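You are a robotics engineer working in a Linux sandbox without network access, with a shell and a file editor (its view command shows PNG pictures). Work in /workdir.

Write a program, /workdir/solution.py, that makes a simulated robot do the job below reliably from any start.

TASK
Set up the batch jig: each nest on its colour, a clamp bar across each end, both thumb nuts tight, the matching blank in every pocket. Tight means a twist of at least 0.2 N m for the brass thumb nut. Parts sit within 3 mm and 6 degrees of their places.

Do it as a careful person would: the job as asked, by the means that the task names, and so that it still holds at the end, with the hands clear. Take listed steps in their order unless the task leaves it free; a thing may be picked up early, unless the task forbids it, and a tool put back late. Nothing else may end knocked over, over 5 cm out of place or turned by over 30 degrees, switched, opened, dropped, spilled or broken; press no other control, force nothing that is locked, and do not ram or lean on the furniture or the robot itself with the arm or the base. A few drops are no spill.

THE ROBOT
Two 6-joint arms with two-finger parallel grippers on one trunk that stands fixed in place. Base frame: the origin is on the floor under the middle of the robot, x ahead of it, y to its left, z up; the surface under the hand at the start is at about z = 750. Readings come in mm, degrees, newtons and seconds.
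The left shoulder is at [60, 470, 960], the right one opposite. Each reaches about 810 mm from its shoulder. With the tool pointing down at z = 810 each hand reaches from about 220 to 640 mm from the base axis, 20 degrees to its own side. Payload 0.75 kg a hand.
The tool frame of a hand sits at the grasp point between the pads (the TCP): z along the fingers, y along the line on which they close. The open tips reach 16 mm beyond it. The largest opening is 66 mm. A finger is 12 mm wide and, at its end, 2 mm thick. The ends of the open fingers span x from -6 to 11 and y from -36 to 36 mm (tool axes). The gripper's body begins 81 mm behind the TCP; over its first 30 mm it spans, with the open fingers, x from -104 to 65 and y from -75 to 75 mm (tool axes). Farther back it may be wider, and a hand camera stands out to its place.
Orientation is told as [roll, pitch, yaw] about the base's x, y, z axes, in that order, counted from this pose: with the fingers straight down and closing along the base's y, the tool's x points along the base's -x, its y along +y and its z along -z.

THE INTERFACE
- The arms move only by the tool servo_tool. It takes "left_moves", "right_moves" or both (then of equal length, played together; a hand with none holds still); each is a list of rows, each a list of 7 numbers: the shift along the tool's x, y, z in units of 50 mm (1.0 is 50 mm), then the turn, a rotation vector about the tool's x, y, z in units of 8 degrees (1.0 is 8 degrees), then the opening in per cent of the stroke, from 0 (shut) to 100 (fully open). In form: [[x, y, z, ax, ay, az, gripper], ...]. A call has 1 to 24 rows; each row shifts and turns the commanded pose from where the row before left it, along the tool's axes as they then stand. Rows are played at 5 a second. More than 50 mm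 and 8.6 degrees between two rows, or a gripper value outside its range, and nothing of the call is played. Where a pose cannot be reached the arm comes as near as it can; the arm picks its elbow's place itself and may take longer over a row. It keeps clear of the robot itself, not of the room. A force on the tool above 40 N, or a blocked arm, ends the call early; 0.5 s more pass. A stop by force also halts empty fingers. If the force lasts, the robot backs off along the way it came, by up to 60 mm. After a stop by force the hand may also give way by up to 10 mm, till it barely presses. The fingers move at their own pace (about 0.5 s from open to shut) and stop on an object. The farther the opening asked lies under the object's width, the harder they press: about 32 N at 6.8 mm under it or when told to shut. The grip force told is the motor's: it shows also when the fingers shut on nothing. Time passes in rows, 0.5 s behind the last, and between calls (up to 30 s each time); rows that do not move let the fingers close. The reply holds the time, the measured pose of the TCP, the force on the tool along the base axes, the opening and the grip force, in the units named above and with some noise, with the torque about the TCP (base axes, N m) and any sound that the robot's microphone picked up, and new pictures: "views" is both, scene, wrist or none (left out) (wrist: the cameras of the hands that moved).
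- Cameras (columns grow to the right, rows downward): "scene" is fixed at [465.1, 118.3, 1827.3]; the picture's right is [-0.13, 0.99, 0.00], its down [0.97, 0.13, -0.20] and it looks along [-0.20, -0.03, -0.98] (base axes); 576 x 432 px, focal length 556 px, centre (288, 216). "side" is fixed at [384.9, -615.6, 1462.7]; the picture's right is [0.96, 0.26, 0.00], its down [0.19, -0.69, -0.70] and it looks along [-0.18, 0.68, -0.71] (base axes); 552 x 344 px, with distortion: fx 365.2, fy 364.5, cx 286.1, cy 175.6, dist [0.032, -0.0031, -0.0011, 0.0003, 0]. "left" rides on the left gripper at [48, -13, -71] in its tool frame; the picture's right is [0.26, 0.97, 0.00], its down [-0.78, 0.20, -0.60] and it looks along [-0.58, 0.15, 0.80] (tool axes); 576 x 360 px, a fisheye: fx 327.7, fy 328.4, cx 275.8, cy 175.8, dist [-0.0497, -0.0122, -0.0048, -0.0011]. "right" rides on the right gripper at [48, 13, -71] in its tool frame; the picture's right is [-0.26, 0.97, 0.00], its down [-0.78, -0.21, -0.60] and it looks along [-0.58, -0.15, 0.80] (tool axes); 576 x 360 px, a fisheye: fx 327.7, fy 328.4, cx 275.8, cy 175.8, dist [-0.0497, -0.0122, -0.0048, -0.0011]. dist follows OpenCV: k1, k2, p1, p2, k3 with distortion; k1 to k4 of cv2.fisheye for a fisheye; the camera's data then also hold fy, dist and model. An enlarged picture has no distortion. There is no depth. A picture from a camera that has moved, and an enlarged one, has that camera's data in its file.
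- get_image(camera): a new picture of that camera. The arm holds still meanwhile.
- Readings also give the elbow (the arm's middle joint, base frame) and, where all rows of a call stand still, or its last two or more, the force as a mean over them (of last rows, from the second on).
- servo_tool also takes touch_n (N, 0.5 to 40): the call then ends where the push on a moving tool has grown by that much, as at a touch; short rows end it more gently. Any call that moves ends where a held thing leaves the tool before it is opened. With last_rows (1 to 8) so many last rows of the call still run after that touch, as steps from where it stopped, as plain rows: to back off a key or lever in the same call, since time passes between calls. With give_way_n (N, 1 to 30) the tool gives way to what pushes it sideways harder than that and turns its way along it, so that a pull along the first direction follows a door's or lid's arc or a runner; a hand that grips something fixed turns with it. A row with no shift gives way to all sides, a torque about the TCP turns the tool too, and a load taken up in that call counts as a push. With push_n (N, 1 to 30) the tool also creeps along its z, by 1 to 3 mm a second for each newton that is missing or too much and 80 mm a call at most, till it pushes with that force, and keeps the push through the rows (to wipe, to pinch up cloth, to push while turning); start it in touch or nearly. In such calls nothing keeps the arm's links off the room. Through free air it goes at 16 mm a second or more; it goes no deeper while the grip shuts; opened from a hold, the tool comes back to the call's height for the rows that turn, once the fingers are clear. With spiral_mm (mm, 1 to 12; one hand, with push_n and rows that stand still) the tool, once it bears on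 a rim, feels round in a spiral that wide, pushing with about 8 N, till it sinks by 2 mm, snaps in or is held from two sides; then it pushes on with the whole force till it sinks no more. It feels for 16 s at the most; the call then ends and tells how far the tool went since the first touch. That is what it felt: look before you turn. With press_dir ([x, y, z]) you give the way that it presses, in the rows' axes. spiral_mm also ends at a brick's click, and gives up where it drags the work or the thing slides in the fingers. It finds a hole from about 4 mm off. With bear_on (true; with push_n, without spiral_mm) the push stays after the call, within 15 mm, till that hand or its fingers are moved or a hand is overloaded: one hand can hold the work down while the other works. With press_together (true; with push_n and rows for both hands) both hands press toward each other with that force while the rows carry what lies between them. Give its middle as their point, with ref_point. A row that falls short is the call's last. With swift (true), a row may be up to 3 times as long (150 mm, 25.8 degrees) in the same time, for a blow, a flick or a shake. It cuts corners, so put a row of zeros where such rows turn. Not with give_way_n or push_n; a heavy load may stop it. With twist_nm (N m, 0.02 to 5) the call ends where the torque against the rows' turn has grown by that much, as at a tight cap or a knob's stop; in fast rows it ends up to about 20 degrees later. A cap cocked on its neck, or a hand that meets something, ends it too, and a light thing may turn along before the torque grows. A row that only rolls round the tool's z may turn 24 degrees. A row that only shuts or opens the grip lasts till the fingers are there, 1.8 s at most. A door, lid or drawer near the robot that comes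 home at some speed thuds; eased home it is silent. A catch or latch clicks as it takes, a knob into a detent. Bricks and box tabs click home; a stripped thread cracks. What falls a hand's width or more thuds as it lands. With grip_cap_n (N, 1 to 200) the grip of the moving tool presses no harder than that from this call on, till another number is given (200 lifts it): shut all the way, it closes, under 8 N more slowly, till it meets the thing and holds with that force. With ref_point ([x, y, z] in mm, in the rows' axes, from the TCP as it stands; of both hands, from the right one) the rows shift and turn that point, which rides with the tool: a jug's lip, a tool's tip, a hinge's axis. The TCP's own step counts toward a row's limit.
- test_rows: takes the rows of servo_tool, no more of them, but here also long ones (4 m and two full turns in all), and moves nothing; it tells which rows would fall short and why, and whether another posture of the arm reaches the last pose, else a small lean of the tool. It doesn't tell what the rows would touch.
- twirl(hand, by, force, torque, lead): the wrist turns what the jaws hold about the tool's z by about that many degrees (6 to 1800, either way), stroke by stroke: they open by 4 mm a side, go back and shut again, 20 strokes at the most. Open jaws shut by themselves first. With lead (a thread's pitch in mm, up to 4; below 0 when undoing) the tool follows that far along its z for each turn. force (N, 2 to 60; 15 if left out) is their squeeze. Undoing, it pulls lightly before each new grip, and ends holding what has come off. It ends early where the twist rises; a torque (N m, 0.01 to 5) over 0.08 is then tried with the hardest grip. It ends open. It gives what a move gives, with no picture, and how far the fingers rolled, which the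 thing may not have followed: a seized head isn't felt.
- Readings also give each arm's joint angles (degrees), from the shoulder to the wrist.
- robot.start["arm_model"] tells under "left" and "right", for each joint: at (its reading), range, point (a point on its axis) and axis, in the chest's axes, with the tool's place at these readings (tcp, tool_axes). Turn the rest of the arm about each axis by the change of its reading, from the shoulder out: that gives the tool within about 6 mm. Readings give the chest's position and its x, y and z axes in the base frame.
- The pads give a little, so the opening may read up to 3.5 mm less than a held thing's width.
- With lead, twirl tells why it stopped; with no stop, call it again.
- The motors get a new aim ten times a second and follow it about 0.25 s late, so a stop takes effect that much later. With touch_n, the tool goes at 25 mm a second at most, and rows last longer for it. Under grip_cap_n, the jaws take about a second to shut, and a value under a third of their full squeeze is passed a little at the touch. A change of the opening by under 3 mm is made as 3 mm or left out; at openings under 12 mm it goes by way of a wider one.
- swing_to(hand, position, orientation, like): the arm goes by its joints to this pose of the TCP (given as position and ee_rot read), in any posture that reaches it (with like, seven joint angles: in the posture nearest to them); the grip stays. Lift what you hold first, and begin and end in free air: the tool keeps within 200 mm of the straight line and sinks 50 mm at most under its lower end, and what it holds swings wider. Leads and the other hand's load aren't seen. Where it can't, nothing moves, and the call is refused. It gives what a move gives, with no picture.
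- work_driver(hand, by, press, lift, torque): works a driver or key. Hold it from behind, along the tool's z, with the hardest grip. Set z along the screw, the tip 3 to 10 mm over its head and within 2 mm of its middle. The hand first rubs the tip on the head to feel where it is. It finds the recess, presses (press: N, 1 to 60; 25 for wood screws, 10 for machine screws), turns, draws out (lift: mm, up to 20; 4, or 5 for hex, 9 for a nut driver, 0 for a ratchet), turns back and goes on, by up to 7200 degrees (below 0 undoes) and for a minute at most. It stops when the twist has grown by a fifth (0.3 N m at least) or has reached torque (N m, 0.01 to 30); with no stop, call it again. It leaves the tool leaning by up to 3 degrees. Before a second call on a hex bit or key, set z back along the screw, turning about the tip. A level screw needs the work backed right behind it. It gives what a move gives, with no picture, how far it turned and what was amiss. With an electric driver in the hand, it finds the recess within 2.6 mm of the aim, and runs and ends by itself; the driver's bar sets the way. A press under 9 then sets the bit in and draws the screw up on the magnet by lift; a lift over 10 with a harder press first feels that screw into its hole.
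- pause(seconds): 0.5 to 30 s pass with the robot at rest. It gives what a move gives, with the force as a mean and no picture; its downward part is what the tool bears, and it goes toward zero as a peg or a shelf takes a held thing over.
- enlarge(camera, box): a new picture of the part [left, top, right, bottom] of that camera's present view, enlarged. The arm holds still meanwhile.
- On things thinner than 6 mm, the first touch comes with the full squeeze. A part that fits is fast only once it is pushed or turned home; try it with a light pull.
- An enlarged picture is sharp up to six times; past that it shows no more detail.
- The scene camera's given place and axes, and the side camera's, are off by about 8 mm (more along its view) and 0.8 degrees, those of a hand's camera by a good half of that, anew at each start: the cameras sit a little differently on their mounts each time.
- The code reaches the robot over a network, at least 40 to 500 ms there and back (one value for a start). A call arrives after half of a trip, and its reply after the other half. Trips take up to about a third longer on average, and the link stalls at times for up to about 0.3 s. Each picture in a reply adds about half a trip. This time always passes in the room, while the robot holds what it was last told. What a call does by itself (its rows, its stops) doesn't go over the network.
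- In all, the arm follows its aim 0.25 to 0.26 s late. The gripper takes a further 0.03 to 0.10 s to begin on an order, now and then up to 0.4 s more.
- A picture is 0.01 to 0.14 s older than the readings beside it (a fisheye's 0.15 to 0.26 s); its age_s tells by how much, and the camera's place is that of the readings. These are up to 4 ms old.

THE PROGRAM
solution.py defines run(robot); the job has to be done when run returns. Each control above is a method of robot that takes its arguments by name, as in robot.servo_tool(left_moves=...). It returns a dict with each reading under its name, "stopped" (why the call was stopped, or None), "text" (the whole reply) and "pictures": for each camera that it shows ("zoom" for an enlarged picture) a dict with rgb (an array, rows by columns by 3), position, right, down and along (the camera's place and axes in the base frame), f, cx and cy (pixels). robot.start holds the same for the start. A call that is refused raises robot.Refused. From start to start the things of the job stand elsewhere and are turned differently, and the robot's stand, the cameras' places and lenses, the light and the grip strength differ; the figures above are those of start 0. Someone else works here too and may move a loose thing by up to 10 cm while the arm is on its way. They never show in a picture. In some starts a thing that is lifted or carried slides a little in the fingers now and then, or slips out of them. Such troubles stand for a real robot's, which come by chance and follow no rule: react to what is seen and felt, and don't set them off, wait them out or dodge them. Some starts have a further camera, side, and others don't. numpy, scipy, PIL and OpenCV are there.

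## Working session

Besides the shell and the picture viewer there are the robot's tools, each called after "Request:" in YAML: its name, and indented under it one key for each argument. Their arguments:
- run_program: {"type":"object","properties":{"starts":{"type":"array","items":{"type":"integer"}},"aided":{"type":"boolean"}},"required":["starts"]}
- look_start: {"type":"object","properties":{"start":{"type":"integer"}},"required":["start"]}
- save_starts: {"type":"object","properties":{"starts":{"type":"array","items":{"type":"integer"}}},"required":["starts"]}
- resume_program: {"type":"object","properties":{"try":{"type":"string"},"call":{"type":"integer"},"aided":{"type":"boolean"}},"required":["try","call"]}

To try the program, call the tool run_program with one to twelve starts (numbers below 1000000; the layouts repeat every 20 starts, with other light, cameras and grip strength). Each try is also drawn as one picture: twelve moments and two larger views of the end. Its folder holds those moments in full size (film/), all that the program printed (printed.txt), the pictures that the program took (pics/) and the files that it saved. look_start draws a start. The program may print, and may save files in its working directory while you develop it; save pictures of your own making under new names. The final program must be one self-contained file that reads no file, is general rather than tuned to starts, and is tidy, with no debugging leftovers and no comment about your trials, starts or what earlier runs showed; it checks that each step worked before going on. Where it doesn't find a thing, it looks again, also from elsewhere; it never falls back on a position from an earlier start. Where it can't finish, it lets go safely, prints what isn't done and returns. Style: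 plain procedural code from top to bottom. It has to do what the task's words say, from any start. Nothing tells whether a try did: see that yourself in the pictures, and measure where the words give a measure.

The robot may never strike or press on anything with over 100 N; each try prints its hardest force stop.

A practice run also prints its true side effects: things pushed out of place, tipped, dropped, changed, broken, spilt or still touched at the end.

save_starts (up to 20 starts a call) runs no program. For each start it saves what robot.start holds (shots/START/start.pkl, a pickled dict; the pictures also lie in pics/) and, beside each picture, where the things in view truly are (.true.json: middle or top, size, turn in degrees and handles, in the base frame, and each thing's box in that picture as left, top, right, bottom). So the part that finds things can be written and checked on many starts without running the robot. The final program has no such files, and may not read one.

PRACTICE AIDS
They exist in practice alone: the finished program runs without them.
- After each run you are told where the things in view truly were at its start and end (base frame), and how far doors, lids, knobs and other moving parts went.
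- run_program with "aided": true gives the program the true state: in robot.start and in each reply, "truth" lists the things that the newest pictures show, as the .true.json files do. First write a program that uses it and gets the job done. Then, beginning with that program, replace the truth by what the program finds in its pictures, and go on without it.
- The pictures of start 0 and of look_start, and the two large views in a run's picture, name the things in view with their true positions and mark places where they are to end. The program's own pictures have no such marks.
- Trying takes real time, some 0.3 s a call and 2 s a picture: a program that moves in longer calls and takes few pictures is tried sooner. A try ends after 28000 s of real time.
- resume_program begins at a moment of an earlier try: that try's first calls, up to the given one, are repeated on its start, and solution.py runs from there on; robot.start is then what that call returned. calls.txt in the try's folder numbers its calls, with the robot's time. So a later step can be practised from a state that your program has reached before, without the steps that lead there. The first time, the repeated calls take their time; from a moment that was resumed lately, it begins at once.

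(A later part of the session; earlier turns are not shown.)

```bash
cd /workdir; cat src/e_calibrate.py src/f_survey.py
```

```text
# ---------------------------------------------------------------- calibration

def viewpoint(arm, spot, yaw, lean, height):
    """The pose of the tool from which its camera, that high over the spot, sees it just
    beyond the finger tips."""
    pose = turn('z', yaw) @ turn('y', -lean) @ DOWN
    camera = pose @ arm.drawn_mount
    sight = camera[:3, :3] @ [0, -0.25, 1]
    return shift(*(spot + sight * height / sight[2] - camera[:3, 3])) @ pose


def viewing_postures(world, arm, spot, count, heights=(190, 250)):
    """Postures that show the spot, as unlike each other as they can be."""
    ground, points, found = height_map(world, 40), hand_points(66), []
    for yaw, lean, height in itertools.product(range(0, 360, 20), range(-30, 36, 13), heights):
        pose = viewpoint(arm, spot, yaw, lean, height)
        if headroom(ground, apply(pose, points)) > 55:
            found += [(abs(lean) + height / 10, q) for q in postures(arm, pose)
                      if q[1] > -25 and 28 < q[2] < 140 and abs(q[3]) < 70 and q[4] > 15
                      and world.dice.random() >= min(world.doubt, 0.5)]
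    found = [q for _, q in sorted(found, key=lambda entry: entry[0])]
    chosen = found[:1]
    while len(chosen) < min(count, len(found)):
        chosen.append(max(found, key=lambda q: min(norm((q - c) * [3, 1, 1, 1, 1, 0.5]) for c in chosen)))
    return sorted(chosen, key=lambda q: q[5])


def fit_mount(arm, views):
    """Where the camera sits, from the open fingers: their edges alone are in all the pictures."""
    view = Record(**dict(vars(views[0]), rgb=np.mean([v.rgb for v in views], 0), pose=arm.drawn_mount))
    model = fingers(np.eye(4), 66)
    points, ways = np.hsplit(np.array([np.r_[p, w] for p, w, _, _ in zip(
        *visible_edges(view, model[::2], model[1::2])) if p[2] > -28]), 2)
    along = project(view, points + 0.05 * ways) - project(view, points)
    doubled = 2 * np.arctan2(along[:, 1], along[:, 0])
    field = cv2.GaussianBlur(np.mean([edge_field(v.rgb) for v in views], 0), (0, 0), 2)
    shifts = np.mgrid[-14:15, -14:15, -22:23:2].reshape(3, -1).T @ arm.drawn_mount[:3, :3].T
    edges = sample(Record(rgb=field), project(view, shifts[:, None] + points))
    pose = shift(*shifts[np.argmax((edges * np.c_[np.cos(doubled), np.sin(doubled)]).sum((1, 2)))])
    for blur in (3, 2):
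        model = fingers(pose, 66)
        seen = fit(view, model[::2], pose, (2, 2, 2, 0.2, 0.2, 0.2), model[1::2], blur)
        pose = seen.pose
    if seen.share < 0.45:
        raise Trouble('the %s camera does not show its fingers' % arm.name)
    arm.mount = inv(pose) @ arm.drawn_mount


def adjust_arm(arm, jig, sights):
    """Find the joints' offsets and the base's place that explain (joints, jig as seen, spread)."""
    floor = np.diag([0.5, 0.5, 0.5, 0.15, 0.15, 0.15]) ** 2
    scales = [np.linalg.cholesky(inv(spread + floor)).T for _, _, spread in sights]

    def misses(x):
        arm.offsets, arm.base = x[:6], x[6:]
        found = [scale @ to_six(inv(jig) @ tool_pose(arm, q) @ arm.mount @ seen)
                 for (q, seen, _), scale in zip(sights, scales)]
        return np.concatenate(found + [x / [1.2, 1.2, 1.5, 3, 3, 3, 15, 15, 4]])

    best = least_squares(misses, np.r_[arm.offsets, arm.base], loss='soft_l1', f_scale=1.5)
    return norm(misses(best.x)[:-9].reshape(-1, 6), axis=1)


def past_hand(arm, view):
    """A hand picture without the fingers and what they hold."""
    tool = view.pose @ inv(arm.mount)
    return blank_out(view, fingers(tool, arm.gap) + (bodies(arm.held.name, tool @ arm.hold) if arm.held else []))


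def assembly(world, without=None):
    """The jig with all that is seated on it."""
    return [body for thing in [world.jig] + [p for p in world.parts if p.seat and p is not without]
            for body in bodies(thing.name, thing.pose)]


def find_jig(world, view, reach):
    """The jig in a hand picture; reach: how far it may be off."""
    pose = world.jig.pose
    starts, play, blur = [level(pose, TABLE)], (3, 3, 2, 0.6, 0.6, 1.5), 6
    if reach > 5:
        starts = sweep(view, 'jig', TABLE, pose[:2, 3] - reach, pose[:2, 3] + reach,
                       heading(pose) + np.arange(-12, 13, 2), 3, 4)
        play, blur = (15, 15, 12, 4, 4, 4), 12
    found = [fit(view, [(s @ inv(pose) @ p, b) for p, b in assembly(world)], s, play, blur=blur) for s in starts]
    return max(found, key=lambda f: f.share * colour_match(view, 'jig', f.pose))


def calibrate(world, arm):
    """Look at the jig from several postures and learn how the readings differ from the truth."""
    park_arms(world, but=arm)
    set_gap(arm, 70)
    shots = []
    for q in viewing_postures(world, arm, world.jig.pose[:3, 3], 8):
        travel(world, arm, q, 45)
        shots.append((arm.joints, hand_view(arm)))
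    learn_arm(world, arm, shots)


def learn_arm(world, arm, shots):
    arm.offsets, arm.base = np.zeros(6), np.zeros(3)
    fit_mount(arm, [view for _, view in shots])
    for reach in (50, 12, 0):
        sights = []
        for q, view in shots:
            view.pose = tool_pose(arm, q) @ arm.mount
            seen = find_jig(world, past_hand(arm, view), reach)
            if seen.share > 0.55 and seen.count > 150:
                sights.append((q, inv(view.pose) @ seen.pose, seen.spread))
        misses = adjust_arm(arm, world.jig.pose, sights) if sights else np.zeros(0)
    if (misses < 6).sum() < max(3, len(shots) / 2):
        raise Trouble('the %s hand camera does not find the jig' % arm.name)
    arm.calibrated = True


# ---------------------------------------------------------------- finding the things

SURE = 0.62     # the score from which a sighting needs no second look


def make_seats():
    """Every place on the jig, in the order of the job; entry: how high its way in begins."""
    seats = [(0 if y else 1, colour + ' nest', shift(0, y, PLATE), STUD - PLATE - 3 * bool(y))
             for colour, y in ROWS.items()]
    for x in (-PIN, PIN):
        seats += [(2, 'bar', shift(x, 0, PLATE + 10) @ turn('z', 90), STUD - PLATE - 10),
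                  (3, 'nut', shift(x, 0, PLATE + 20), STUD - PLATE - 20)]
    seats += [(4, name, shift(x, ROWS[colour], PLATE), 10) for name, colour in BLANKS.items() for x in POCKETS]
    return [Record(stage=stage, name=name, pose=pose, entry=entry, part=None, done=False)
            for stage, name, pose, entry in sorted(seats, key=lambda seat: seat[0])]


def scene_view(robot):
    """The fixed camera's picture, with the table pieced together from enlargements."""
    whole = robot.get_image(camera='scene')['pictures']['scene']
    size = np.array(whole['rgb'].shape[1::-1])
    table = layer(np.array(list(itertools.product(range(170, 700, 10), range(-650, 651, 10)))), TABLE)
    pixels = project(make_view(whole), table)
    low, high, tile = np.maximum(pixels.min(0), 0), np.minimum(pixels.max(0), size), size / 3
    rgb = cv2.resize(whole['rgb'], None, fx=3, fy=3, interpolation=cv2.INTER_CUBIC)
    for corner in itertools.product(*(np.linspace(a, b - t, int(np.ceil((b - a) / t)))
                                      for a, b, t in zip(low, high, tile))):
        if ((pixels > corner) & (pixels < corner + tile)).all(1).sum() > 20:
            box = np.r_[corner, corner + tile].tolist()
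            zoom = robot.enlarge(camera='scene', box=box)['pictures']['zoom']
            k = 3 * whole['f'] / zoom['f']
            offset = [3 * whole[c] - 0.5 - k * (zoom[c] - 0.5) for c in ('cx', 'cy')]
            cv2.warpAffine(zoom['rgb'], np.c_[k * np.eye(2), offset], rgb.shape[1::-1], rgb,
                           borderMode=cv2.BORDER_TRANSPARENT)
    return make_view(dict(whole, rgb=rgb, fy=3 * whole['f'], **{c: 3 * whole[c] for c in ('f', 'cx', 'cy')}))


def move_jig(world, pose):
    for thing in [p for p in world.parts if p.seat]:
        thing.pose = pose @ inv(world.jig.pose) @ thing.pose
    world.jig.pose = pose


def survey_jig(world, view):
    if not any(part.seat for part in world.parts):
        best = sightings(view, 'jig', (200, -400), (700, 400), 4)[0]
        if best.score < 0.4:
            raise Trouble('the jig is not in sight')
        world.jig = Record(name='jig', pose=level(best.pose, TABLE))
        return
    old = world.jig.pose
    starts = sweep(view, 'jig', TABLE, old[:2, 3] - 120, old[:2, 3] + 120,
                   heading(old) + np.arange(-45, 46, 2.5), 2, 8)
    best = max((fit(view, [(s @ inv(old) @ p, b) for p, b in assembly(world)], s, (5, 5, 0.5, 0.2, 0.2, 3))
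                for s in [level(old, TABLE)] + starts), key=lambda f: f.share)
    move_jig(world, level(best.pose, TABLE))


def table_sightings(world, view, wanted, low, high, count=40):
    """Sightings of parts that stand on the table; the long ones are found first."""
    long = [name for name in wanted if KINDS[name].symmetry == 180]
    found = [f for name in sorted(set(long)) for f in sightings(view, name, low, high, 5, [world.jig])]
    taken = [world.jig] + choose(found, long, 0.5)
    return found + [f for name in sorted(set(wanted) - set(long))
                    for f in sightings(view, name, low, high, count, taken)]


def seat_sighting(view, seat, pose, screens):
    """A part in or over its seat, which is at this pose; lie is its pose in the seat's frame."""
    best = max((judge(view, seat.name, pose @ shift(z=z), (1, 1, 1.5, 1, 1, 1.5), screens)
                for z in np.linspace(0, seat.entry, 3)), key=lambda f: f.score)
    best.lie = inv(pose) @ best.pose
    high, askew = {'nut': (12, 5.5), 'seal': (9, 9)}.get(seat.name, (6.5 if seat.name in BLANKS else 3, 5.5))
    if -5 < best.lie[2, 3] < high and norm(best.lie[:2, 3]) < 2.7 and tilt(best.lie) < askew:
        best.seat = seat
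    return best


def explained(world, view, name, pose):
    """Whether the line of sight through this pose meets a known part of the same colour."""
    foot = cast(view.pose[:3, 3], middle(name, pose), TABLE)
    return hidden(view, foot[None], [body for part in world.parts for body in bodies(part.name, part.pose)
                                     if KINDS[part.name].paint[0][0] == KINDS[name].paint[0][0]])[0]


def come_to_rest(view, seen, props, screens):
    """Put a sighting flat on the table, unless it shows better propped up by the things of this height map."""
    points = outline_points(bodies(seen.name, seen.pose))
    flat = judge(view, seen.name, settled(seen.name, seen.pose, view.pose[:3, 3]), (3, 3, 0.7, 0.2, 0.2, 5), screens)
    propped = headroom(props, layer(points[:, :2], TABLE + 1)) < 0 and points[:, 2].min() > TABLE - 4
    return seen if propped and seen.score > flat.score + 0.05 else flat


def stray_sightings(world, view, name, low, high):
    """Sightings of a part that may have fallen: any way up, on the table, on the jig or in a seat."""
    screens, taken, levels = assembly(world), [world.jig] + world.parts, TABLE + np.array([0, 14, 26, 38])
    exact, wide = height_map(world, 0), height_map(world, 20)
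    found = [f for z in levels for f in sightings(view, name, low, high, 3, taken, z, [5] * 6, screens)]
    spots = np.array(list(itertools.product(*(np.arange(a + 22, b + 22, 45) for a, b in zip(low, high)), levels)))
    fallen = [f for spot in spots if headroom(wide, spot[None]) < 8
              for rest in KINDS[name].rests[1:] for f in slant_sweep(view, name, rest, spot, 23)
              if headroom(exact, middle(name, f.pose)[None]) > 0 and not explained(world, view, name, f.pose)]
    found += [judge(view, name, f.pose, [5] * 6, screens) for f in sorted(fallen, key=lambda f: -f.score)[:20]]
    found = [come_to_rest(view, f, exact, screens) for f in found if f.score > 0.3]
    core = 0.75 * KINDS[name].solids[0].corners + 0.25 * middle(name, np.eye(4))
    found = [f for f in found for points in [apply(f.pose, core)]
             if headroom(exact, points) > -8 and headroom(wide, points) < 18
             and (points[:, 0].mean() < far_edge(world) or points[:, 2].min() < TABLE + 11)
             and not explained(world, view, name, f.pose)]
    for seat in world.seats:
        pose = world.jig.pose @ seat.pose
        if seat.name == name and not seat.part and (low < pose[:2, 3]).all() and (pose[:2, 3] < high).all():
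            found.append(seat_sighting(view, seat, pose, screens))
            found[-1].score += 0.03
    return found


def look_closer(world, spot, missing):
    """What a hand's camera sees round a spot on the table. It sees better than the fixed one."""
    for arm in sorted(world.arms, key=lambda arm: norm(shoulder(arm.side) - spot)):
        for q in viewing_postures(world, arm, spot, 1):
            park_arms(world, but=arm)
            if not arm.held:
                set_gap(arm, 70)
            travel(world, arm, q, 45)
            view = past_hand(arm, hand_view(arm))
            low, high = spot[:2] - 90, np.minimum(spot[:2] + 90, [far_edge(world) + 25, np.inf])
            found = table_sightings(world, view, missing, low, high, 10)
            for name in sorted(set(missing) & world.handled):
                found += stray_sightings(world, view, name, low, high)
            for f in found:
                shown = in_sight(view, project(view, outline_points(bodies(f.name, f.pose)))).mean()
                f.score += 0.1 if shown > 0.75 or KINDS[f.name].symmetry == 180 else -0.2
            return found
    return []


def take_seat(world, part, seat):
    part.pose = world.jig.pose @ seat.pose @ shift(z=seat.entry if seat.name == 'nut' else 0)
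    part.seat, seat.part, seat.done = seat, part, seat.name not in ('nut', 'seal')
    part.astray, world.doubt = False, 0


def is_astray(pose):
    return tilt(pose) > 7 or pose[2, 3] > TABLE + 7


def list_parts(world, known, chosen):
    """Make the chosen sightings the loose parts, and stretch the job's bounds round them."""
    world.parts = list(known)
    for f in chosen:
        astray = is_astray(f.pose)
        world.parts.append(Record(name=f.name, pose=f.pose if astray else level(f.pose, TABLE),
                                  seat=None, astray=astray))
    if not world.handled:
        sure = [world.jig] + [f for f in chosen if f.score > SURE]
        corners = outline_points([body for thing in sure for body in bodies(thing.name, thing.pose)])
        world.bounds = corners[:, :2].min(0) + 3, corners[:, :2].max(0) - 3
        world.overhang = max(min(sorted(map(far_side, sure))[-3:]) - far_side(world.jig) - 8, 0)


def spots_to_search(world, traces, doubtful):
    """Where a part was last, where one may have been seen, and then all of the job's ground."""
    (_, right), (_, left) = world.bounds
    grid = [np.array([far_edge(world) - back, y, TABLE])
            for y in np.arange(right - 30, left + 90, 120) for back in (50, 175)]
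    start = (traces + [world.jig.pose[:3, 3]])[0]
    return [s for s in traces + doubtful + sorted(grid, key=lambda s: norm(s - start))
            if right - 160 < s[1] < left + 160]


def survey(world):
    """Find the jig and the loose parts anew; look for the doubtful ones from close by."""
    park_arms(world)
    view = scene_view(world.robot)
    survey_jig(world, view)
    wanted, held = [seat.name for seat in world.seats if not seat.part], [a.held for a in world.arms if a.held]
    for part in held:
        wanted.remove(part.name)
        part.pose = shift(z=TABLE)
    known = [part for part in world.parts if part.seat] + held
    before = [part for part in world.parts if not any(part is other for other in known)]
    found = table_sightings(world, view, wanted, np.array([170, -650]), np.array([far_edge(world) + 25, 650]))
    for f in found:
        if any(apart(f.pose, pose) < 25 for pose in world.misled):
            f.score = min(f.score, SURE)
    list_parts(world, known, choose(found, wanted, 0.3))
    for arm in world.arms:
        if not arm.calibrated:
            calibrate(world, arm)
    looked = []
    while len(sure := choose(found, wanted, SURE)) < len(wanted):
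        missing = [name for name in wanted if wanted.count(name) > [f.name for f in sure].count(name)]
        traces = [np.r_[p.pose[:2, 3], TABLE] for p in before if p.name in missing
                  and not any(f.name == p.name and apart(f.pose, p.pose) < 15 for f in sure)]
        doubtful = [f.pose[:3, 3] for f in choose(found, wanted, 0.3) if f.score <= SURE and tilt(f.pose) < 7]
        spot = next((s for s in spots_to_search(world, traces, doubtful)
                     if all(norm((s - t)[:2]) > 45 for t in looked)), None)
        if spot is None:
            break
        looked.append(spot)
        list_parts(world, known, sure)
        found = [f for f in found if f.score > SURE or norm((f.pose[:3, 3] - spot)[:2]) > 45]
        found += look_closer(world, spot, missing)
    chosen = choose(found, wanted, 0.52)
    list_parts(world, known, chosen)
    for f, part in zip(chosen, world.parts[len(known):]):
        if f.seat:
            take_seat(world, part, f.seat)
```

```bash
cd /workdir; cat src/g_plan.py src/h_handle.py
```

```text
# ---------------------------------------------------------------- choosing arm and grip

HOVER = 42.0
LEANS = (0, 8, -8, 16, -16, 23, -23, 29, -29, 35, 40)
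STEEP = (45, -45, 90, -90, 135, -135, 180, 270, -270)       # for fallen parts; 270: by their ends
SPARE = 14.0    # how much wider than a part the fingers open
# A hand that is canted sideways tips the part into line as it shuts; a part that is turned
# over with the hand eased off its lean tips the rest of the way as it is set down.
CANTS = [shift(z=2) @ turn('x', angle) for angle in (10, -10)]
EASES = [shift(z=12) @ turn('y', angle) @ shift(z=-12) for angle in (10, -10)]


def grip_pose(name, lean, offset):
    """The tool's pose in the frame of a part that it grips, leaning about the closing line.
    A nut is taken on the tool's axis, the rest in the middle of the pads. A hexagon that
    lies on a flat can only be taken across its corners."""
    if lean in STEEP:
        height, roll = (KINDS[name].height / 2, 90) if abs(lean) > 180 else (12.5 + 2 * np.cos(np.radians(lean)), 0)
        return (turn('z', 30 * (name == 'hexagon')) @ shift(z=height) @ turn('y', -lean) @ DOWN
                @ turn('z', roll) @ shift(-PAD, 0, -10.5))
    height = KINDS[name].pinch + 5 * abs(np.sin(np.radians(lean))) + 2 * np.cos(np.radians(lean))
    return (shift(offset if lean >= 0 else -offset, 0, height) @ turn('y', -lean) @ DOWN
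            @ shift(0 if name == 'nut' else -PAD, 0, -14))


def strain(q):
    """How awkward a posture is: a stretched arm, a straight or a twisted wrist."""
    return ((max(0, 42 - q[2]) / 20) ** 2 + (max(0, q[1] - 60) / 4) ** 2 + (max(0, 40 - abs(q[4])) / 18) ** 2
            + (q[3] / 110) ** 2 + 0.5 * (q[4] < 0) + (q[5] / 450) ** 2 + (max(0, abs(q[5]) - 150) / 15) ** 2)


def stances(world, name, pose, gap, without, leans=LEANS, lift=0.0, skews=(), spare=0):
    """For each arm and grip, the best way to have the hand on a part that lies at this pose,
    or within spare of it; skews: how the hand may be off the grip, if it has to."""
    maps = [height_map(world, margin, without) for margin in (spare + 2 * (world.doubt < 1), 6, 12)]
    points, table = hand_points(gap), {}
    for arm, lean, offset in itertools.product(world.arms, leans, KINDS[name].offsets):
        grip, options = grip_pose(name, lean, offset), []
        if norm(shoulder(arm.side)[:2] - pose[:2, 3]) > 645 + 3.5 * abs(lean) - offset:
            continue
        for way, take in itertools.product(alike(name, pose), [grip] + [skew @ grip for skew in skews]):
            tool = shift(z=lift) @ way @ take
            if tool[2, 2] < -0.6 and abs(tool[2, 1]) < 0.45:
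                cost = 20 * tool[2, 1] ** 2 + 0.3 * (take is not grip)
                options += [(cost + strain(q) + world.doubt * world.dice.random(), way, take, tool, q)
                            for q in postures(arm, tool)
                            if q[1] < 66 - spare / 2 and q[2] > 22 + spare and abs(q[4]) > 14 + spare]
        for cost, way, take, tool, q in sorted(options, key=lambda option: option[0]):
            key, hand = (arm.name, lean, offset), apply(tool, points)
            if key in table and table[key].cost < cost:
                break
            high = [h for h in postures(arm, shift(z=HOVER + 18 + 5 * spare) @ tool) if abs(h - q).max() < 45]
            if high and headroom(maps[0], hand) > 0 and (room := off_stand(arm, q, points)) > spare:
                cost += 1.5 * (room < 5) + sum(p for p, m in zip((1.0, 0.3), maps[1:]) if headroom(m, hand) < 0)
                if key not in table or cost < table[key].cost:
                    table[key] = Record(arm=arm, key=key, cost=cost, pose=way, grip=grip, take=take, joints=q, gap=gap)
    return table


def release_height(world, seat):
    """A nest next to a seated one is let go above it, and slides down its pins."""
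    beside = [s for s in world.seats if s.part and 'nest' in s.name and apart(s.pose, seat.pose) < 50]
    return 10.5 if 'nest' in seat.name and beside else seat.entry - 0.5 if seat.name == 'nut' else 0.0


def seat_stances(world, seat):
    strays = [part for part in world.parts if part.name == seat.name and part.astray]
    return stances(world, seat.name, world.jig.pose @ seat.pose, KINDS[seat.name].width + 5, strays,
                   lift=release_height(world, seat))


def part_stances(world, part, pose=None):
    """Stances for a part at another pose, or where it lies; if it is hemmed in, with a narrower opening."""
    leans, skews = LEANS, CANTS if pose is None and (part.astray or part.pose[0, 3] < STAND_EDGE + 90) else ()
    if part.astray and tilt(part.pose) > 45:
        leans, skews = STEEP, [*skews, *EASES]
    width = KINDS[part.name].width
    if pose is not None:
        return stances(world, part.name, pose, width + SPARE, [part], leans, skews=skews, spare=3)
    return (stances(world, part.name, part.pose, width + SPARE, [part], leans, skews=skews)
            or stances(world, part.name, part.pose, width + 5, [part], leans, skews=skews))


def best_move(start, end, care):
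    """The cheapest grip that serves at both ends; care weighs the end."""
    moves = [Record(cost=start[key].cost + care * (end[key].cost + min(abs(key[1]) / 32, 1.3) ** 2
                                                   + (key[2] / 36) ** 2), start=start[key], end=end[key])
             for key in start if key in end]
    return min(moves, key=lambda move: move.cost, default=Record(cost=np.inf))


def stretch(name, pose):
    """How far the wrist that is worse off has to reach for a part; a hand leans along a long one."""
    leans = (-120, 120) if KINDS[name].symmetry == 180 else (0,)
    return max(min(norm((shoulder(side) - apply(pose, np.array([lean, 0, 0])))[:2]) for lean in leans)
               for side in (1, -1))


def free_spots(world, part, count, rest=np.eye(4), beyond=0):
    """Bare places among the job's things, or where such a part lay; those that both arms reach best
    come first. A part on its side may roll, and is kept away from the table's near edge."""
    heights, (low, high), rolls = height_map(world, 12, [part]), world.bounds, 45 < tilt(rest) < 135
    points, spots = outline_points(bodies(part.name, shift(z=0.5) @ rest)), []
    symmetry, low = (360, low + [30, 0]) if rolls else (KINDS[part.name].symmetry, low)
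    angles = range(0, symmetry or 1, 45 if symmetry in (90, 360) else 15 if symmetry == 180 else 30)
    places = [(shift(x, y, TABLE) @ turn('z', angle), angle) for angle in angles
              for x in np.arange(low[0], high[0], 12) for y in np.arange(low[1], high[1], 12)]
    places += [(pose, None) for name, pose in world.vacated if name == part.name and symmetry == 180]
    for pose, angle in sorted(places, key=lambda place: stretch(part.name, place[0])):
        body = apply(pose, points)
        if ((angle is None or (body[:, :2] > low).all() and (body[:, :2] < high).all())
                and headroom(heights, body) > 0 and stretch(part.name, pose) > beyond
                and all(a != angle or apart(other, pose) > 35 for other, a in spots)):
            spots.append((pose, angle))
            if len(spots) == count:
                break
    return [pose @ rest for pose, _ in spots]


def route(world, part, start, ends, rest=np.eye(4)):
    """The first move of a part on its way to one of the ends, which are (seat, stances):
    straight there, or to a spot on the table from which another grip takes it on."""
    best = min((Record(move=best_move(start, end, 2), part=part, seat=seat) for seat, end in ends),
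               key=lambda step: step.move.cost)
    best.cost = best.move.cost
    if best.cost > 3 + 3 * part.astray:
        for spot in free_spots(world, part, 48 if part.astray or KINDS[part.name].height < 20 else 20, rest):
            between = part_stances(world, part, spot)
            first = best_move(start, between, 0.5)
            cost = 2.5 + first.cost + min(best_move(between, end, 2).cost for _, end in ends)
            if cost < best.cost and norm(to_six(inv(part.pose) @ nearest_alike(part.name, spot, part.pose))) > 12:
                best = Record(cost=cost, move=first, part=part, seat=None)
    return best


def route_to_table(world, part, beyond=0, goal=0):
    """The first move toward lying on a bare place; goal counts the ways to lie, from upright on."""
    rests = KINDS[part.name].rests[goal:goal + 1 + part.astray]
    ends = [(None, part_stances(world, part, spot)) for spot in free_spots(world, part, 24, rests[0], beyond)]
    return route(world, part, part_stances(world, part), ends or [(None, {})], rests[-1])


def possible_steps(world, seats):
    """Moves in the order in which they are preferred: to stand a fallen part up again, to fill
    the hardest seat, and to make room where parts pass from one arm to the other."""
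    loose = [part for part in world.parts if not part.seat]
    yield from (route_to_table(world, part) for part in loose if part.astray)
    yield from (route_to_table(world, part, goal=1) for part in loose if part.name == 'nut' and tilt(part.pose) > 135)
    ends = sorted(((seat, seat_stances(world, seat)) for seat in seats),
                  key=lambda end: -best_move(end[1], end[1], 2).cost)
    for seat, end in ends:
        options = [(part, part_stances(world, part)) for part in loose
                   if part.name == seat.name and tilt(part.pose) < 45 and end]
        for part, start in sorted(options, key=lambda option: best_move(option[1], end, 2).cost):
            yield route(world, part, start, [(seat, end)])
    if any(world.doubt > 1 or part_stances(world, part) for part in loose if part.name in [s.name for s in seats]):
        yield from (route_to_table(world, part, 700) for part in sorted(loose, key=lambda p: stretch(p.name, p.pose))
                    if stretch(part.name, part.pose) < 660)


def plan(world, seats):
    for step in possible_steps(world, seats):
        if step.cost < np.inf:
            return step
    raise Trouble('no %s can be found and brought to its place' % seats[0].name)


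# ---------------------------------------------------------------- taking and putting down

def locate(world, arm, part):
    """Find a loose part under the hand; tells whether it still lies where it was thought to.
    A faint one, of the table's own colour, passes if nothing near it looks nearly as likely."""
    view, old, screens = past_hand(arm, hand_view(arm)), part.pose, assembly(world)
    if part.astray:
        found = [judge(view, part.name, shift(x, y) @ old, [3] * 6, screens, 6)
                 for x, y in itertools.product((-5, 0, 5), repeat=2)]
        found = [come_to_rest(view, f, height_map(world, 0, [part]), screens) for f in found]
    else:
        others = [p for p in world.parts if p is not part and not p.seat]
        play = (3, 3, 1, 0.5, 0.5, 3) if KINDS[part.name].symmetry == 180 else (3, 3, 0.7, 0.15, 0.15, 3)
        found = [judge(view, part.name, f.pose @ rest, play) for rest in KINDS[part.name].rests[::2]
                 for f in sightings(view, part.name, old[:2, 3] - 20, old[:2, 3] + 20, 3, others)]
    best = max(found, key=lambda f: f.score, default=None)
    rival = max((f.score for f in found if apart(f.pose, best.pose) > 5), default=1)
    least = 0.42 if part.astray else 0.5 if part.name == 'nut' else np.clip(1.5 * rival, 0.3, 0.42)
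    if not best or best.score < least:
        raise Trouble('the %s is not where it was' % part.name)
    part.pose, part.astray = nearest_alike(part.name, best.pose, old), is_astray(best.pose)
    moved = to_six(inv(old) @ part.pose)
    return norm(moved[:3]) < 8 and norm(moved[3:]) < 10


def overlook(arm, grip):
    """The posture over a grip; a hand that has its camera underneath draws back to see the part."""
    over = raised(arm, grip, HOVER)
    pose = tool_pose(arm, over)
    back = postures(arm, pose @ shift(20, 0, -20)) if pose[2, 0] < -0.55 else []
    return next((q for q in back if abs(q - over).max() < 30 and off_stand(arm, q, hand_points(arm.gap)) > 3), over)


def grips(arm, name, astray=False):
    return (-8 if astray else -3) < arm.gap - KINDS[name].width < 4.5


def pick(world, part, stance):
    """Lift a part; gives False, with the hand empty, if it has been moved."""
    arm = stance.arm
    park_arms(world, but=arm)
    set_gap(arm, stance.gap)
    part.pose = stance.pose
    world.misled.append(part.pose)
    travel(world, arm, overlook(arm, stance.joints))
    if not locate(world, arm, part):
        return False
    tool = part.pose @ stance.take
    depth = outline_points(bodies(part.name, part.pose))[:, 2].max() - apply(tool, hand_points(0))[:, 2].min()
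    approach(arm, shift(z=min(depth + 4, 30)) @ tool, 1.3)
    if lower(arm, tool) > 3:
        raise Trouble('something is in the way of the fingers at the %s' % part.name)
    world.handled.add(part.name)
    set_gap(arm, 0)
    if not grips(arm, part.name, part.astray):
        set_gap(arm, stance.gap)
        raise Trouble('the fingers missed the %s' % part.name)
    miss = (inv(tool) @ tool_pose(arm))[:3, 3] * [1, 0, 1]
    world.misled.pop()
    if not part.astray:
        world.vacated.append((part.name, level(part.pose, TABLE)))
    arm.held, arm.origin = part, stance
    arm.hold = arm.taken = shift(*-miss) @ inv(stance.grip)
    rise(arm, HOVER)
    return True


def measure_hold(world, arm, view):
    """How the part sits in the fingers, unless something on the jig hides it. It has slid or swung
    between the pads only if that explains the picture clearly better than the way it was taken."""
    name, tool = arm.held.name, view.pose @ inv(arm.mount)
    if not grips(arm, name):
        raise Trouble('the %s has slipped' % name)
    if hidden(view, outline_points(bodies(name, tool @ arm.hold)), assembly(world)).mean() > 0.2:
        return

    def attempt(hold, play):
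        return fit(view, bodies(name, tool @ hold), tool @ hold, play, fingers(tool, arm.gap))

    best = attempt(arm.taken, (1, 0.4, 1.5, 0.5, 0.5, 0.5))
    if best.share < 0.8:
        slides = [attempt(shift(PAD + x, 0, 14 + z) @ turn('y', a) @ shift(-PAD, 0, -14) @ arm.taken,
                          (2, 0.5, 2, 0.7, 3, 0.7))
                  for x, z, a in itertools.product((-3, 3), (-3, 1, 5), (-7, 0, 7))]
        gains = [min(1, f.count / (best.count + 1)) * (f.share - 0.3) - (best.share - 0.3) for f in slides]
        if max(gains) > 0.15:
            best = slides[np.argmax(gains)]
            arm.taken = inv(tool) @ best.pose
    if best.share < 0.4:
        raise Trouble('the %s does not show in the fingers' % name)
    arm.hold = inv(tool) @ best.pose


def let_go(arm, spare):
    """Open, and leave the part where it is."""
    part = arm.held
    part.pose, arm.held = tool_pose(arm) @ arm.hold, None
    set_gap(arm, arm.gap + 1 + spare)
    rise(arm, HOVER)


def put_down(world, stance):
    """Set the held part on a bare place; the table straightens one that has swung in the fingers."""
    arm, part, tool = stance.arm, stance.arm.held, stance.pose @ stance.take
    travel(world, arm, raised(arm, stance.joints, HOVER))
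    approach(arm, shift(z=12) @ tool, 3)
    for z in (3, -2, -5):
        if lower(arm, shift(z=z) @ tool) > 1.5:
            break
    if tool_pose(arm)[2, 3] > tool[2, 3] + 11:
        raise Trouble('something lies where the %s was to go' % part.name)
    let_go(arm, SPARE - 4)
    part.astray = tilt(stance.pose) > 45
    part.pose = stance.pose if part.astray else level(part.pose, TABLE)


def set_aside(world, arm):
    """Get rid of the held part, so that it can be taken anew; failing a better spot, where it was."""
    name, key = arm.held.name, arm.origin.key
    options = (stances(world, name, spot, KINDS[name].width + SPARE, [arm.held], key[1:2]).get(key)
               for rest in KINDS[name].rests for spot in free_spots(world, arm.held, 40, rest))
    park_arms(world, but=arm)
    put_down(world, next(filter(None, options), arm.origin))
```

```bash
cd /workdir; cat src/i_seat.py src/j_job.py
```

```text
# ---------------------------------------------------------------- seating

def sight_jig(world, view):
    seen = find_jig(world, view, 0)
    if seen.share < 0.6:
        seen = max(seen, find_jig(world, view, 20), key=lambda f: f.share)
    if seen.share < 0.45:
        raise Trouble('the jig is not where it was')
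    move_jig(world, seen.pose)


def seat_pose(world, view, seat):
    """Where the seat is by this picture. A pocket goes with its nest, which has some play."""
    sight_jig(world, view)
    pose = world.jig.pose @ seat.pose
    if seat.name not in BLANKS:
        return pose
    nest = next(s for s in world.seats if 'nest' in s.name and abs(s.pose[1, 3] - seat.pose[1, 3]) < 1)
    drawn = world.jig.pose @ nest.pose
    seen = fit(view, bodies(nest.name, drawn), drawn, (0.6, 0.6, 0.3, 0.1, 0.1, 0.4), assembly(world, nest.part), 2)
    return seen.pose @ inv(drawn) @ pose


def aim(world, arm, seat, like):
    """The tool's pose that has the held part in its seat, by a new picture."""
    view = hand_view(arm)
    measure_hold(world, arm, view)
    return nearest_alike(seat.name, seat_pose(world, past_hand(arm, view), seat), like) @ inv(arm.hold)


def sideways(arm, tool):
    """How far the held part's corners are from lying straight over their places."""
    corners = KINDS[arm.held.name].solids[0].corners
    foot = corners[corners[:, 2] <= corners[:, 2].min()]
    return norm((apply(tool_pose(arm) @ arm.hold, foot) - apply(tool @ arm.hold, foot))[:, :2], axis=1).max()


def line_up(world, arm, seat, like, nudge):
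    """Bring the held part to just over its way in; gives the tool's pose in the seat."""
    tolerance, over = 0.7 if seat.name in BLANKS else 1.0, 8 if seat.name == 'nut' else 4.5
    tool = aim(world, arm, seat, like) @ nudge
    for attempt in range(4):
        if tool_pose(arm)[2, 3] < tool[2, 3] + seat.entry + 2:
            rise(arm, 12)
        approach(arm, shift(z=seat.entry + over) @ tool, 1.5 * tolerance)
        tool = aim(world, arm, seat, like) @ nudge
        if sideways(arm, tool) < tolerance * (1 + 0.3 * attempt):
            break
    return tool


def look_in_seat(world, arm, seat, part):
    view = past_hand(arm, hand_view(arm))
    seen = seat_sighting(view, seat, seat_pose(world, view, seat), assembly(world, part))
    if seen.score < 0.4 or not seen.seat:
        raise Trouble('the %s does not sit in its place' % part.name)
    return seen


def feel_for_pocket(arm, tool):
    """Rub a blank that has caught on the rim round till it sinks; gives the tool's new goal."""
    play_rows(arm, [[0.0] * 7] * 3, push_n=4, spiral_mm=3, press_dir=(-tool_pose(arm)[2, :3]).tolist())
    return shift(*(tool_pose(arm) - tool)[:2, 3]) @ tool


def slide_home(arm, seat, tool, rest):
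    """Lower the part step by step; tells whether it got down without catching."""
    steps = np.arange(seat.entry - 4, rest, -4 if seat.name in BLANKS else -8)
    return all(lower(arm, shift(z=z) @ tool) < 2.7 for z in steps) and lower(arm, shift(z=rest - 1.5) @ tool) < 5.2


def twist_home(arm):
    """A seal sits tight in its pocket: press it down while it is turned to and fro."""
    up = tool_pose(arm)[2, :3]
    rows = [[0, 0, 0, *(way * up / 2).tolist(), 0] for way in (1, 1, -1, -1, -1, -1, 1, 1) * 2]
    play_rows(arm, rows, push_n=14, press_dir=(-up).tolist(), ref_point=middle('seal', arm.hold).tolist())


def push_in(arm, seat, tool):
    """Bring a blank down its pocket; gives how high over the bottom it stays."""
    if not slide_home(arm, seat, tool, 0) and lower(arm, shift(z=2) @ tool) > 4.5:
        tool = feel_for_pocket(arm, tool)
        lower(arm, shift(z=2) @ tool)
    if seat.name == 'seal' and tool_pose(arm)[2, 3] < tool[2, 3] + 8.5:
        twist_home(arm)
    return lower(arm, shift(z=-1.5) @ shift(*(tool_pose(arm) - tool)[:2, 3]) @ tool) - 1.5


def rolled(arm, q, roll):
    """The posture with the last joint at this angle, counted in the sense that tightens."""
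    return np.r_[q[:5], roll * arm.side]


def start_nut(world, arm, seat, tool):
    """Set the nut on the tip of its stud and give it a turn. Tells whether it then stands straight
    on the thread; if not, it is turned back, so that it can be lifted off."""
    lower(arm, shift(z=seat.entry + 2) @ tool)
    if lower(arm, shift(z=seat.entry - 3.5) @ tool) < 1:
        lower(arm, shift(z=seat.entry - 6.5) @ tool)
    roll = arm.aim[5] * arm.side
    swing(arm, rolled(arm, arm.aim, min(roll + 45, 170)))
    view = hand_view(arm)
    place = seat_pose(world, past_hand(arm, view), seat)
    seen = max((fit(view, bodies('nut', pose), pose, (1.5, 1.5, 1.5, 3, 3, 0.1), fingers(tool_pose(arm), arm.gap))
                for pose in (place @ shift(z=seat.entry - 1), tool_pose(arm) @ arm.hold)), key=lambda f: f.share)
    lie = inv(place) @ seen.pose
    if norm(lie[:2, 3]) < 1.8 and tilt(lie) < 5:
        return True
    swing(arm, rolled(arm, arm.aim, max(roll - 20, -170)))
    return False


def insert(world, stance, seat):
    """Put the held part in its seat; a nut is started on the tip of its stud."""
    arm, part, rest = stance.arm, stance.arm.held, release_height(world, seat)
    travel(world, arm, raised(arm, stance.joints, HOVER + seat.entry - rest - 6))
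    for x, y in ((0, 0), (0, 0), (0.6, 0.3), (-0.6, -0.3)):
        tool = line_up(world, arm, seat, stance.pose, shift(x, y))
        if part.name == 'nut':
            entered = start_nut(world, arm, seat, tool)
        elif part.name in BLANKS:
            high = push_in(arm, seat, tool)
            entered = high < (7 if part.name == 'seal' else 5)
        else:
            entered = slide_home(arm, seat, tool, rest)
        if entered:
            break
        rise(arm, seat.entry + 10 + tool[2, 3] - tool_pose(arm)[2, 3])
    else:
        raise Trouble('the %s does not go into its place' % part.name)
    let_go(arm, 6)
    seen = look_in_seat(world, arm, seat, part)
    take_seat(world, part, seat)
    if part.name == 'seal':
        seat.done = high < 1.2 and sits_flat(seen)


def sits_flat(seen):
    return seen.lie[2, 3] < 4.5 and tilt(seen.lie) < 2.8


def hover_over(world, seat, opening, leans):
    """Bring the hand that has to lean least over a part on the jig; gives its stance."""
    options = stances(world, seat.name, seat.part.pose, opening, [seat.part], leans)
    if not options:
        raise Trouble('no hand reaches the %s on the jig' % seat.name)
    stance = min(options.values(), key=lambda option: option.cost + abs(option.key[1]) / 4)
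    park_arms(world, but=stance.arm)
    set_gap(stance.arm, opening)
    travel(world, stance.arm, raised(stance.arm, stance.joints, HOVER))
    return stance


def press_seal(world, seat):
    """Take a seal that may stand high or askew in its pocket anew, and twist it home."""
    stance = hover_over(world, seat, KINDS['seal'].width + 9, LEANS)
    arm = stance.arm
    seen = look_in_seat(world, arm, seat, seat.part)
    for _ in range(3):
        pocket = nearest_alike('seal', seen.pose @ inv(seen.lie), stance.pose)
        tool = shift(z=max(seen.lie[2, 3], 0) + 1) @ pocket @ stance.grip
        approach(arm, shift(z=16) @ tool, 1.3)
        if lower(arm, tool) > 4:
            raise Trouble('something is in the way of the fingers at the seal')
        set_gap(arm, 0)
        arm.hold = inv(stance.grip)
        twist_home(arm)
        set_gap(arm, stance.gap)
        rise(arm, HOVER)
        seen = look_in_seat(world, arm, seat, seat.part)
        if sits_flat(seen):
            break
    if seen.lie[2, 3] > 6 or tilt(seen.lie) > 5.5:
        raise Trouble('the seal does not go home')
    seat.done = True


# ---------------------------------------------------------------- tightening

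PITCH = 1.25
TIGHT = 0.3    # N m as read, which includes the friction of the wrist


def free_rolls(world, stance, nut):
    """The longest stretch through which the hand can roll on the nut."""
    arm, heights = stance.arm, height_map(world, 3, [nut])
    points, runs = hand_points(KINDS['nut'].width + SPARE), [[]]
    for roll in range(-160, 161, 10):
        tool = shift(z=-7) @ tool_pose(arm, rolled(arm, stance.joints, roll))
        if abs(tool[2, 1]) < 0.2 and headroom(heights, apply(tool, points)) > 0:
            runs[-1].append(roll)
        else:
            runs.append([])
    longest = max(runs, key=len)
    if len(longest) < 4:
        raise Trouble('there is no room to turn the nut')
    return longest[0], longest[-1]


def take_nut(arm, goal, roll):
    """Open, roll back, come onto the nut again if the hand has strayed, and shut."""
    set_gap(arm, KINDS['nut'].width + SPARE)
    swing(arm, rolled(arm, arm.joints + arm.sag, roll))
    if norm((tool_pose(arm) - tool_pose(arm, goal))[:3, 3] * [1, 1, 0.7]) > 1.8:
        approach(arm, tool_pose(arm, rolled(arm, goal, roll)))
        swing(arm, arm.joints + arm.sag)
    set_gap(arm, 0)
    if not grips(arm, 'nut'):
        raise Trouble('the fingers missed the nut on its stud')


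def twist(arm):
    return -arm.moment @ tool_pose(arm)[:3, 2]


def wrench(arm):
    """Turn on in small steps, till the twist is well over TIGHT or the pads slip; gives the hardest."""
    start, twists = arm.aim, [0.0]
    while len(twists) < 12 and sum(t > TIGHT for t in twists) < 4 and max(twists) < 1.5 * TIGHT and grips(arm, 'nut'):
        swing(arm, rolled(arm, start, start[5] * arm.side + 3.5 * len(twists)))
        twists.append(twist(arm))
    return max(twists)


def tighten(world, seat):
    """Run the nut down stroke by stroke, then twist it tight. A hand that has to lean to reach
    the nut rubs on it as it rolls, so more twist is needed to tell that the nut is down."""
    nut, stance = seat.part, hover_over(world, seat, KINDS['nut'].width + SPARE, range(-21, 22, 3))
    arm, (first, last) = stance.arm, free_rolls(world, stance, nut)
    height = np.clip(look_in_seat(world, arm, seat, nut).lie[2, 3], 0, seat.entry)
    home = nearest_alike('nut', world.jig.pose @ seat.pose, stance.pose) @ stance.grip
    count, snug = int(np.ceil((last - first) / 13.4)), 0.15 + abs(stance.key[1]) / 150
    turned, twists = 0.0, [0.0]
    while twists[-1] < TIGHT and sum(t > 0.8 * TIGHT for t in twists) < 3:
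        if turned > 10 * 360 or len(twists) > 12:
            raise Trouble('the nut does not get tight')
        goal = posture(arm, shift(z=max(height - PITCH * turned / 360, 0)) @ home, stance.joints)
        if twists[-1] < 0.15:
            take_nut(arm, goal, first)
            stopped = play_rows(arm, [[0, 0, 0, 0, 0, (last - first) / count / 8, 0]] * count, twist_nm=snug)
            turned += arm.joints[5] * arm.side - first
            if not stopped and twist(arm) < snug + 0.05:
                continue
        take_nut(arm, goal, (first + last) / 2 - 15)
        twists.append(wrench(arm))
    set_gap(arm, KINDS['nut'].width + SPARE)
    rise(arm, HOVER)
    travel(world, arm, raised(arm, stance.joints, HOVER))
    if look_in_seat(world, arm, seat, nut).lie[2, 3] > 4.7:
        raise Trouble('the nut binds before it is down on the bar')
    nut.pose, seat.done = world.jig.pose @ seat.pose, True


# ---------------------------------------------------------------- the job

def work(world):
    """Fill the seats in their order."""
    while not all(seat.done for seat in world.seats):
        waiting = [seat for seat in world.seats if not seat.done]
        waiting = [seat for seat in waiting if seat.stage == waiting[0].stage]
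        begun = [seat for seat in waiting if seat.part]
        if begun:
            (tighten if begun[0].name == 'nut' else press_seal)(world, begun[0])
            continue
        step = plan(world, waiting)
        world.moves += 1
        if world.moves > 70:
            raise Trouble('the parts do not get to their places')
        if not pick(world, step.part, step.move.start):
            continue
        if step.seat:
            insert(world, step.move.end, step.seat)
        else:
            put_down(world, step.move.end)


def inspect(world):
    """Look the filled jig over from above; a blank that does not show has to be found again."""
    spot = world.jig.pose[:3, 3]
    arm = min(world.arms, key=lambda arm: norm(shoulder(arm.side) - spot))
    doubted = [seat for seat in world.seats if seat.name in BLANKS]
    park_arms(world, but=arm)
    set_gap(arm, 70)
    for q in viewing_postures(world, arm, spot, 3):
        travel(world, arm, q, 45)
        view = past_hand(arm, hand_view(arm))
        sight_jig(world, view)
        seen = [seat_sighting(view, seat, seat.part.pose, assembly(world, seat.part)) for seat in doubted]
        doubted = [seat for seat, f in zip(doubted, seen) if f.score < 0.4 or not f.seat]
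        if not doubted:
            return
    for seat in doubted:
        seat.part.seat, seat.part, seat.done = None, None, False
    raise Trouble('the %s has left its pocket' % doubted[0].name)


def clear_hands(world):
    """Lift the hands away from whatever they were at, and note what has slipped from them."""
    for arm in world.arms:
        command(arm, world.robot.pause, seconds=0.5)
        low = tool_pose(arm)[2, 3] < TABLE + 90
        if arm.held and not grips(arm, arm.held.name, arm.held.astray):
            arm.held.pose, arm.held = tool_pose(arm) @ arm.hold, None
        elif low and not arm.held and arm.gap < 30:
            set_gap(arm, arm.gap + 8)
        if low:
            rise(arm, HOVER)


def empty_hands(world):
    for arm in world.arms:
        if arm.held:
            set_aside(world, arm)


def tidy_up(world, *steps):
    for step in steps:
        try:
            step(world)
        except Trouble as reason:
            print('While tidying up:', reason)


def finish(world):
    """Work through the job. After a setback the hands are freed and the table is looked over
    again, with more doubt and other choices each time that it comes at the same step."""
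    setbacks = []
    while setbacks.count(sum(seat.done for seat in world.seats)) < 10 and len(setbacks) < 30:
        try:
            tidy_up(world, clear_hands, empty_hands, clear_hands)
            survey(world)
            empty_hands(world)
            work(world)
            inspect(world)
            break
        except Trouble as reason:
            print('Looking again:', reason)
            setbacks.append(sum(seat.done for seat in world.seats))
            world.doubt = min(0.3 * setbacks.count(setbacks[-1]), 1.5)
    tidy_up(world, clear_hands, empty_hands, park_arms)
    undone = [seat.name for seat in world.seats if not seat.done]
    print('Not done: ' + ', '.join(undone) if undone else 'The jig is set up.')


def run(robot):
    world = Record(robot=robot, arms=[make_arm(robot, 'left', -1), make_arm(robot, 'right', 1)],
                   jig=None, parts=[], seats=make_seats(), bounds=None, overhang=0, handled=set(),
                   vacated=[], misled=[], moves=0, doubt=0, dice=np.random.default_rng(0))
    finish(world)
```

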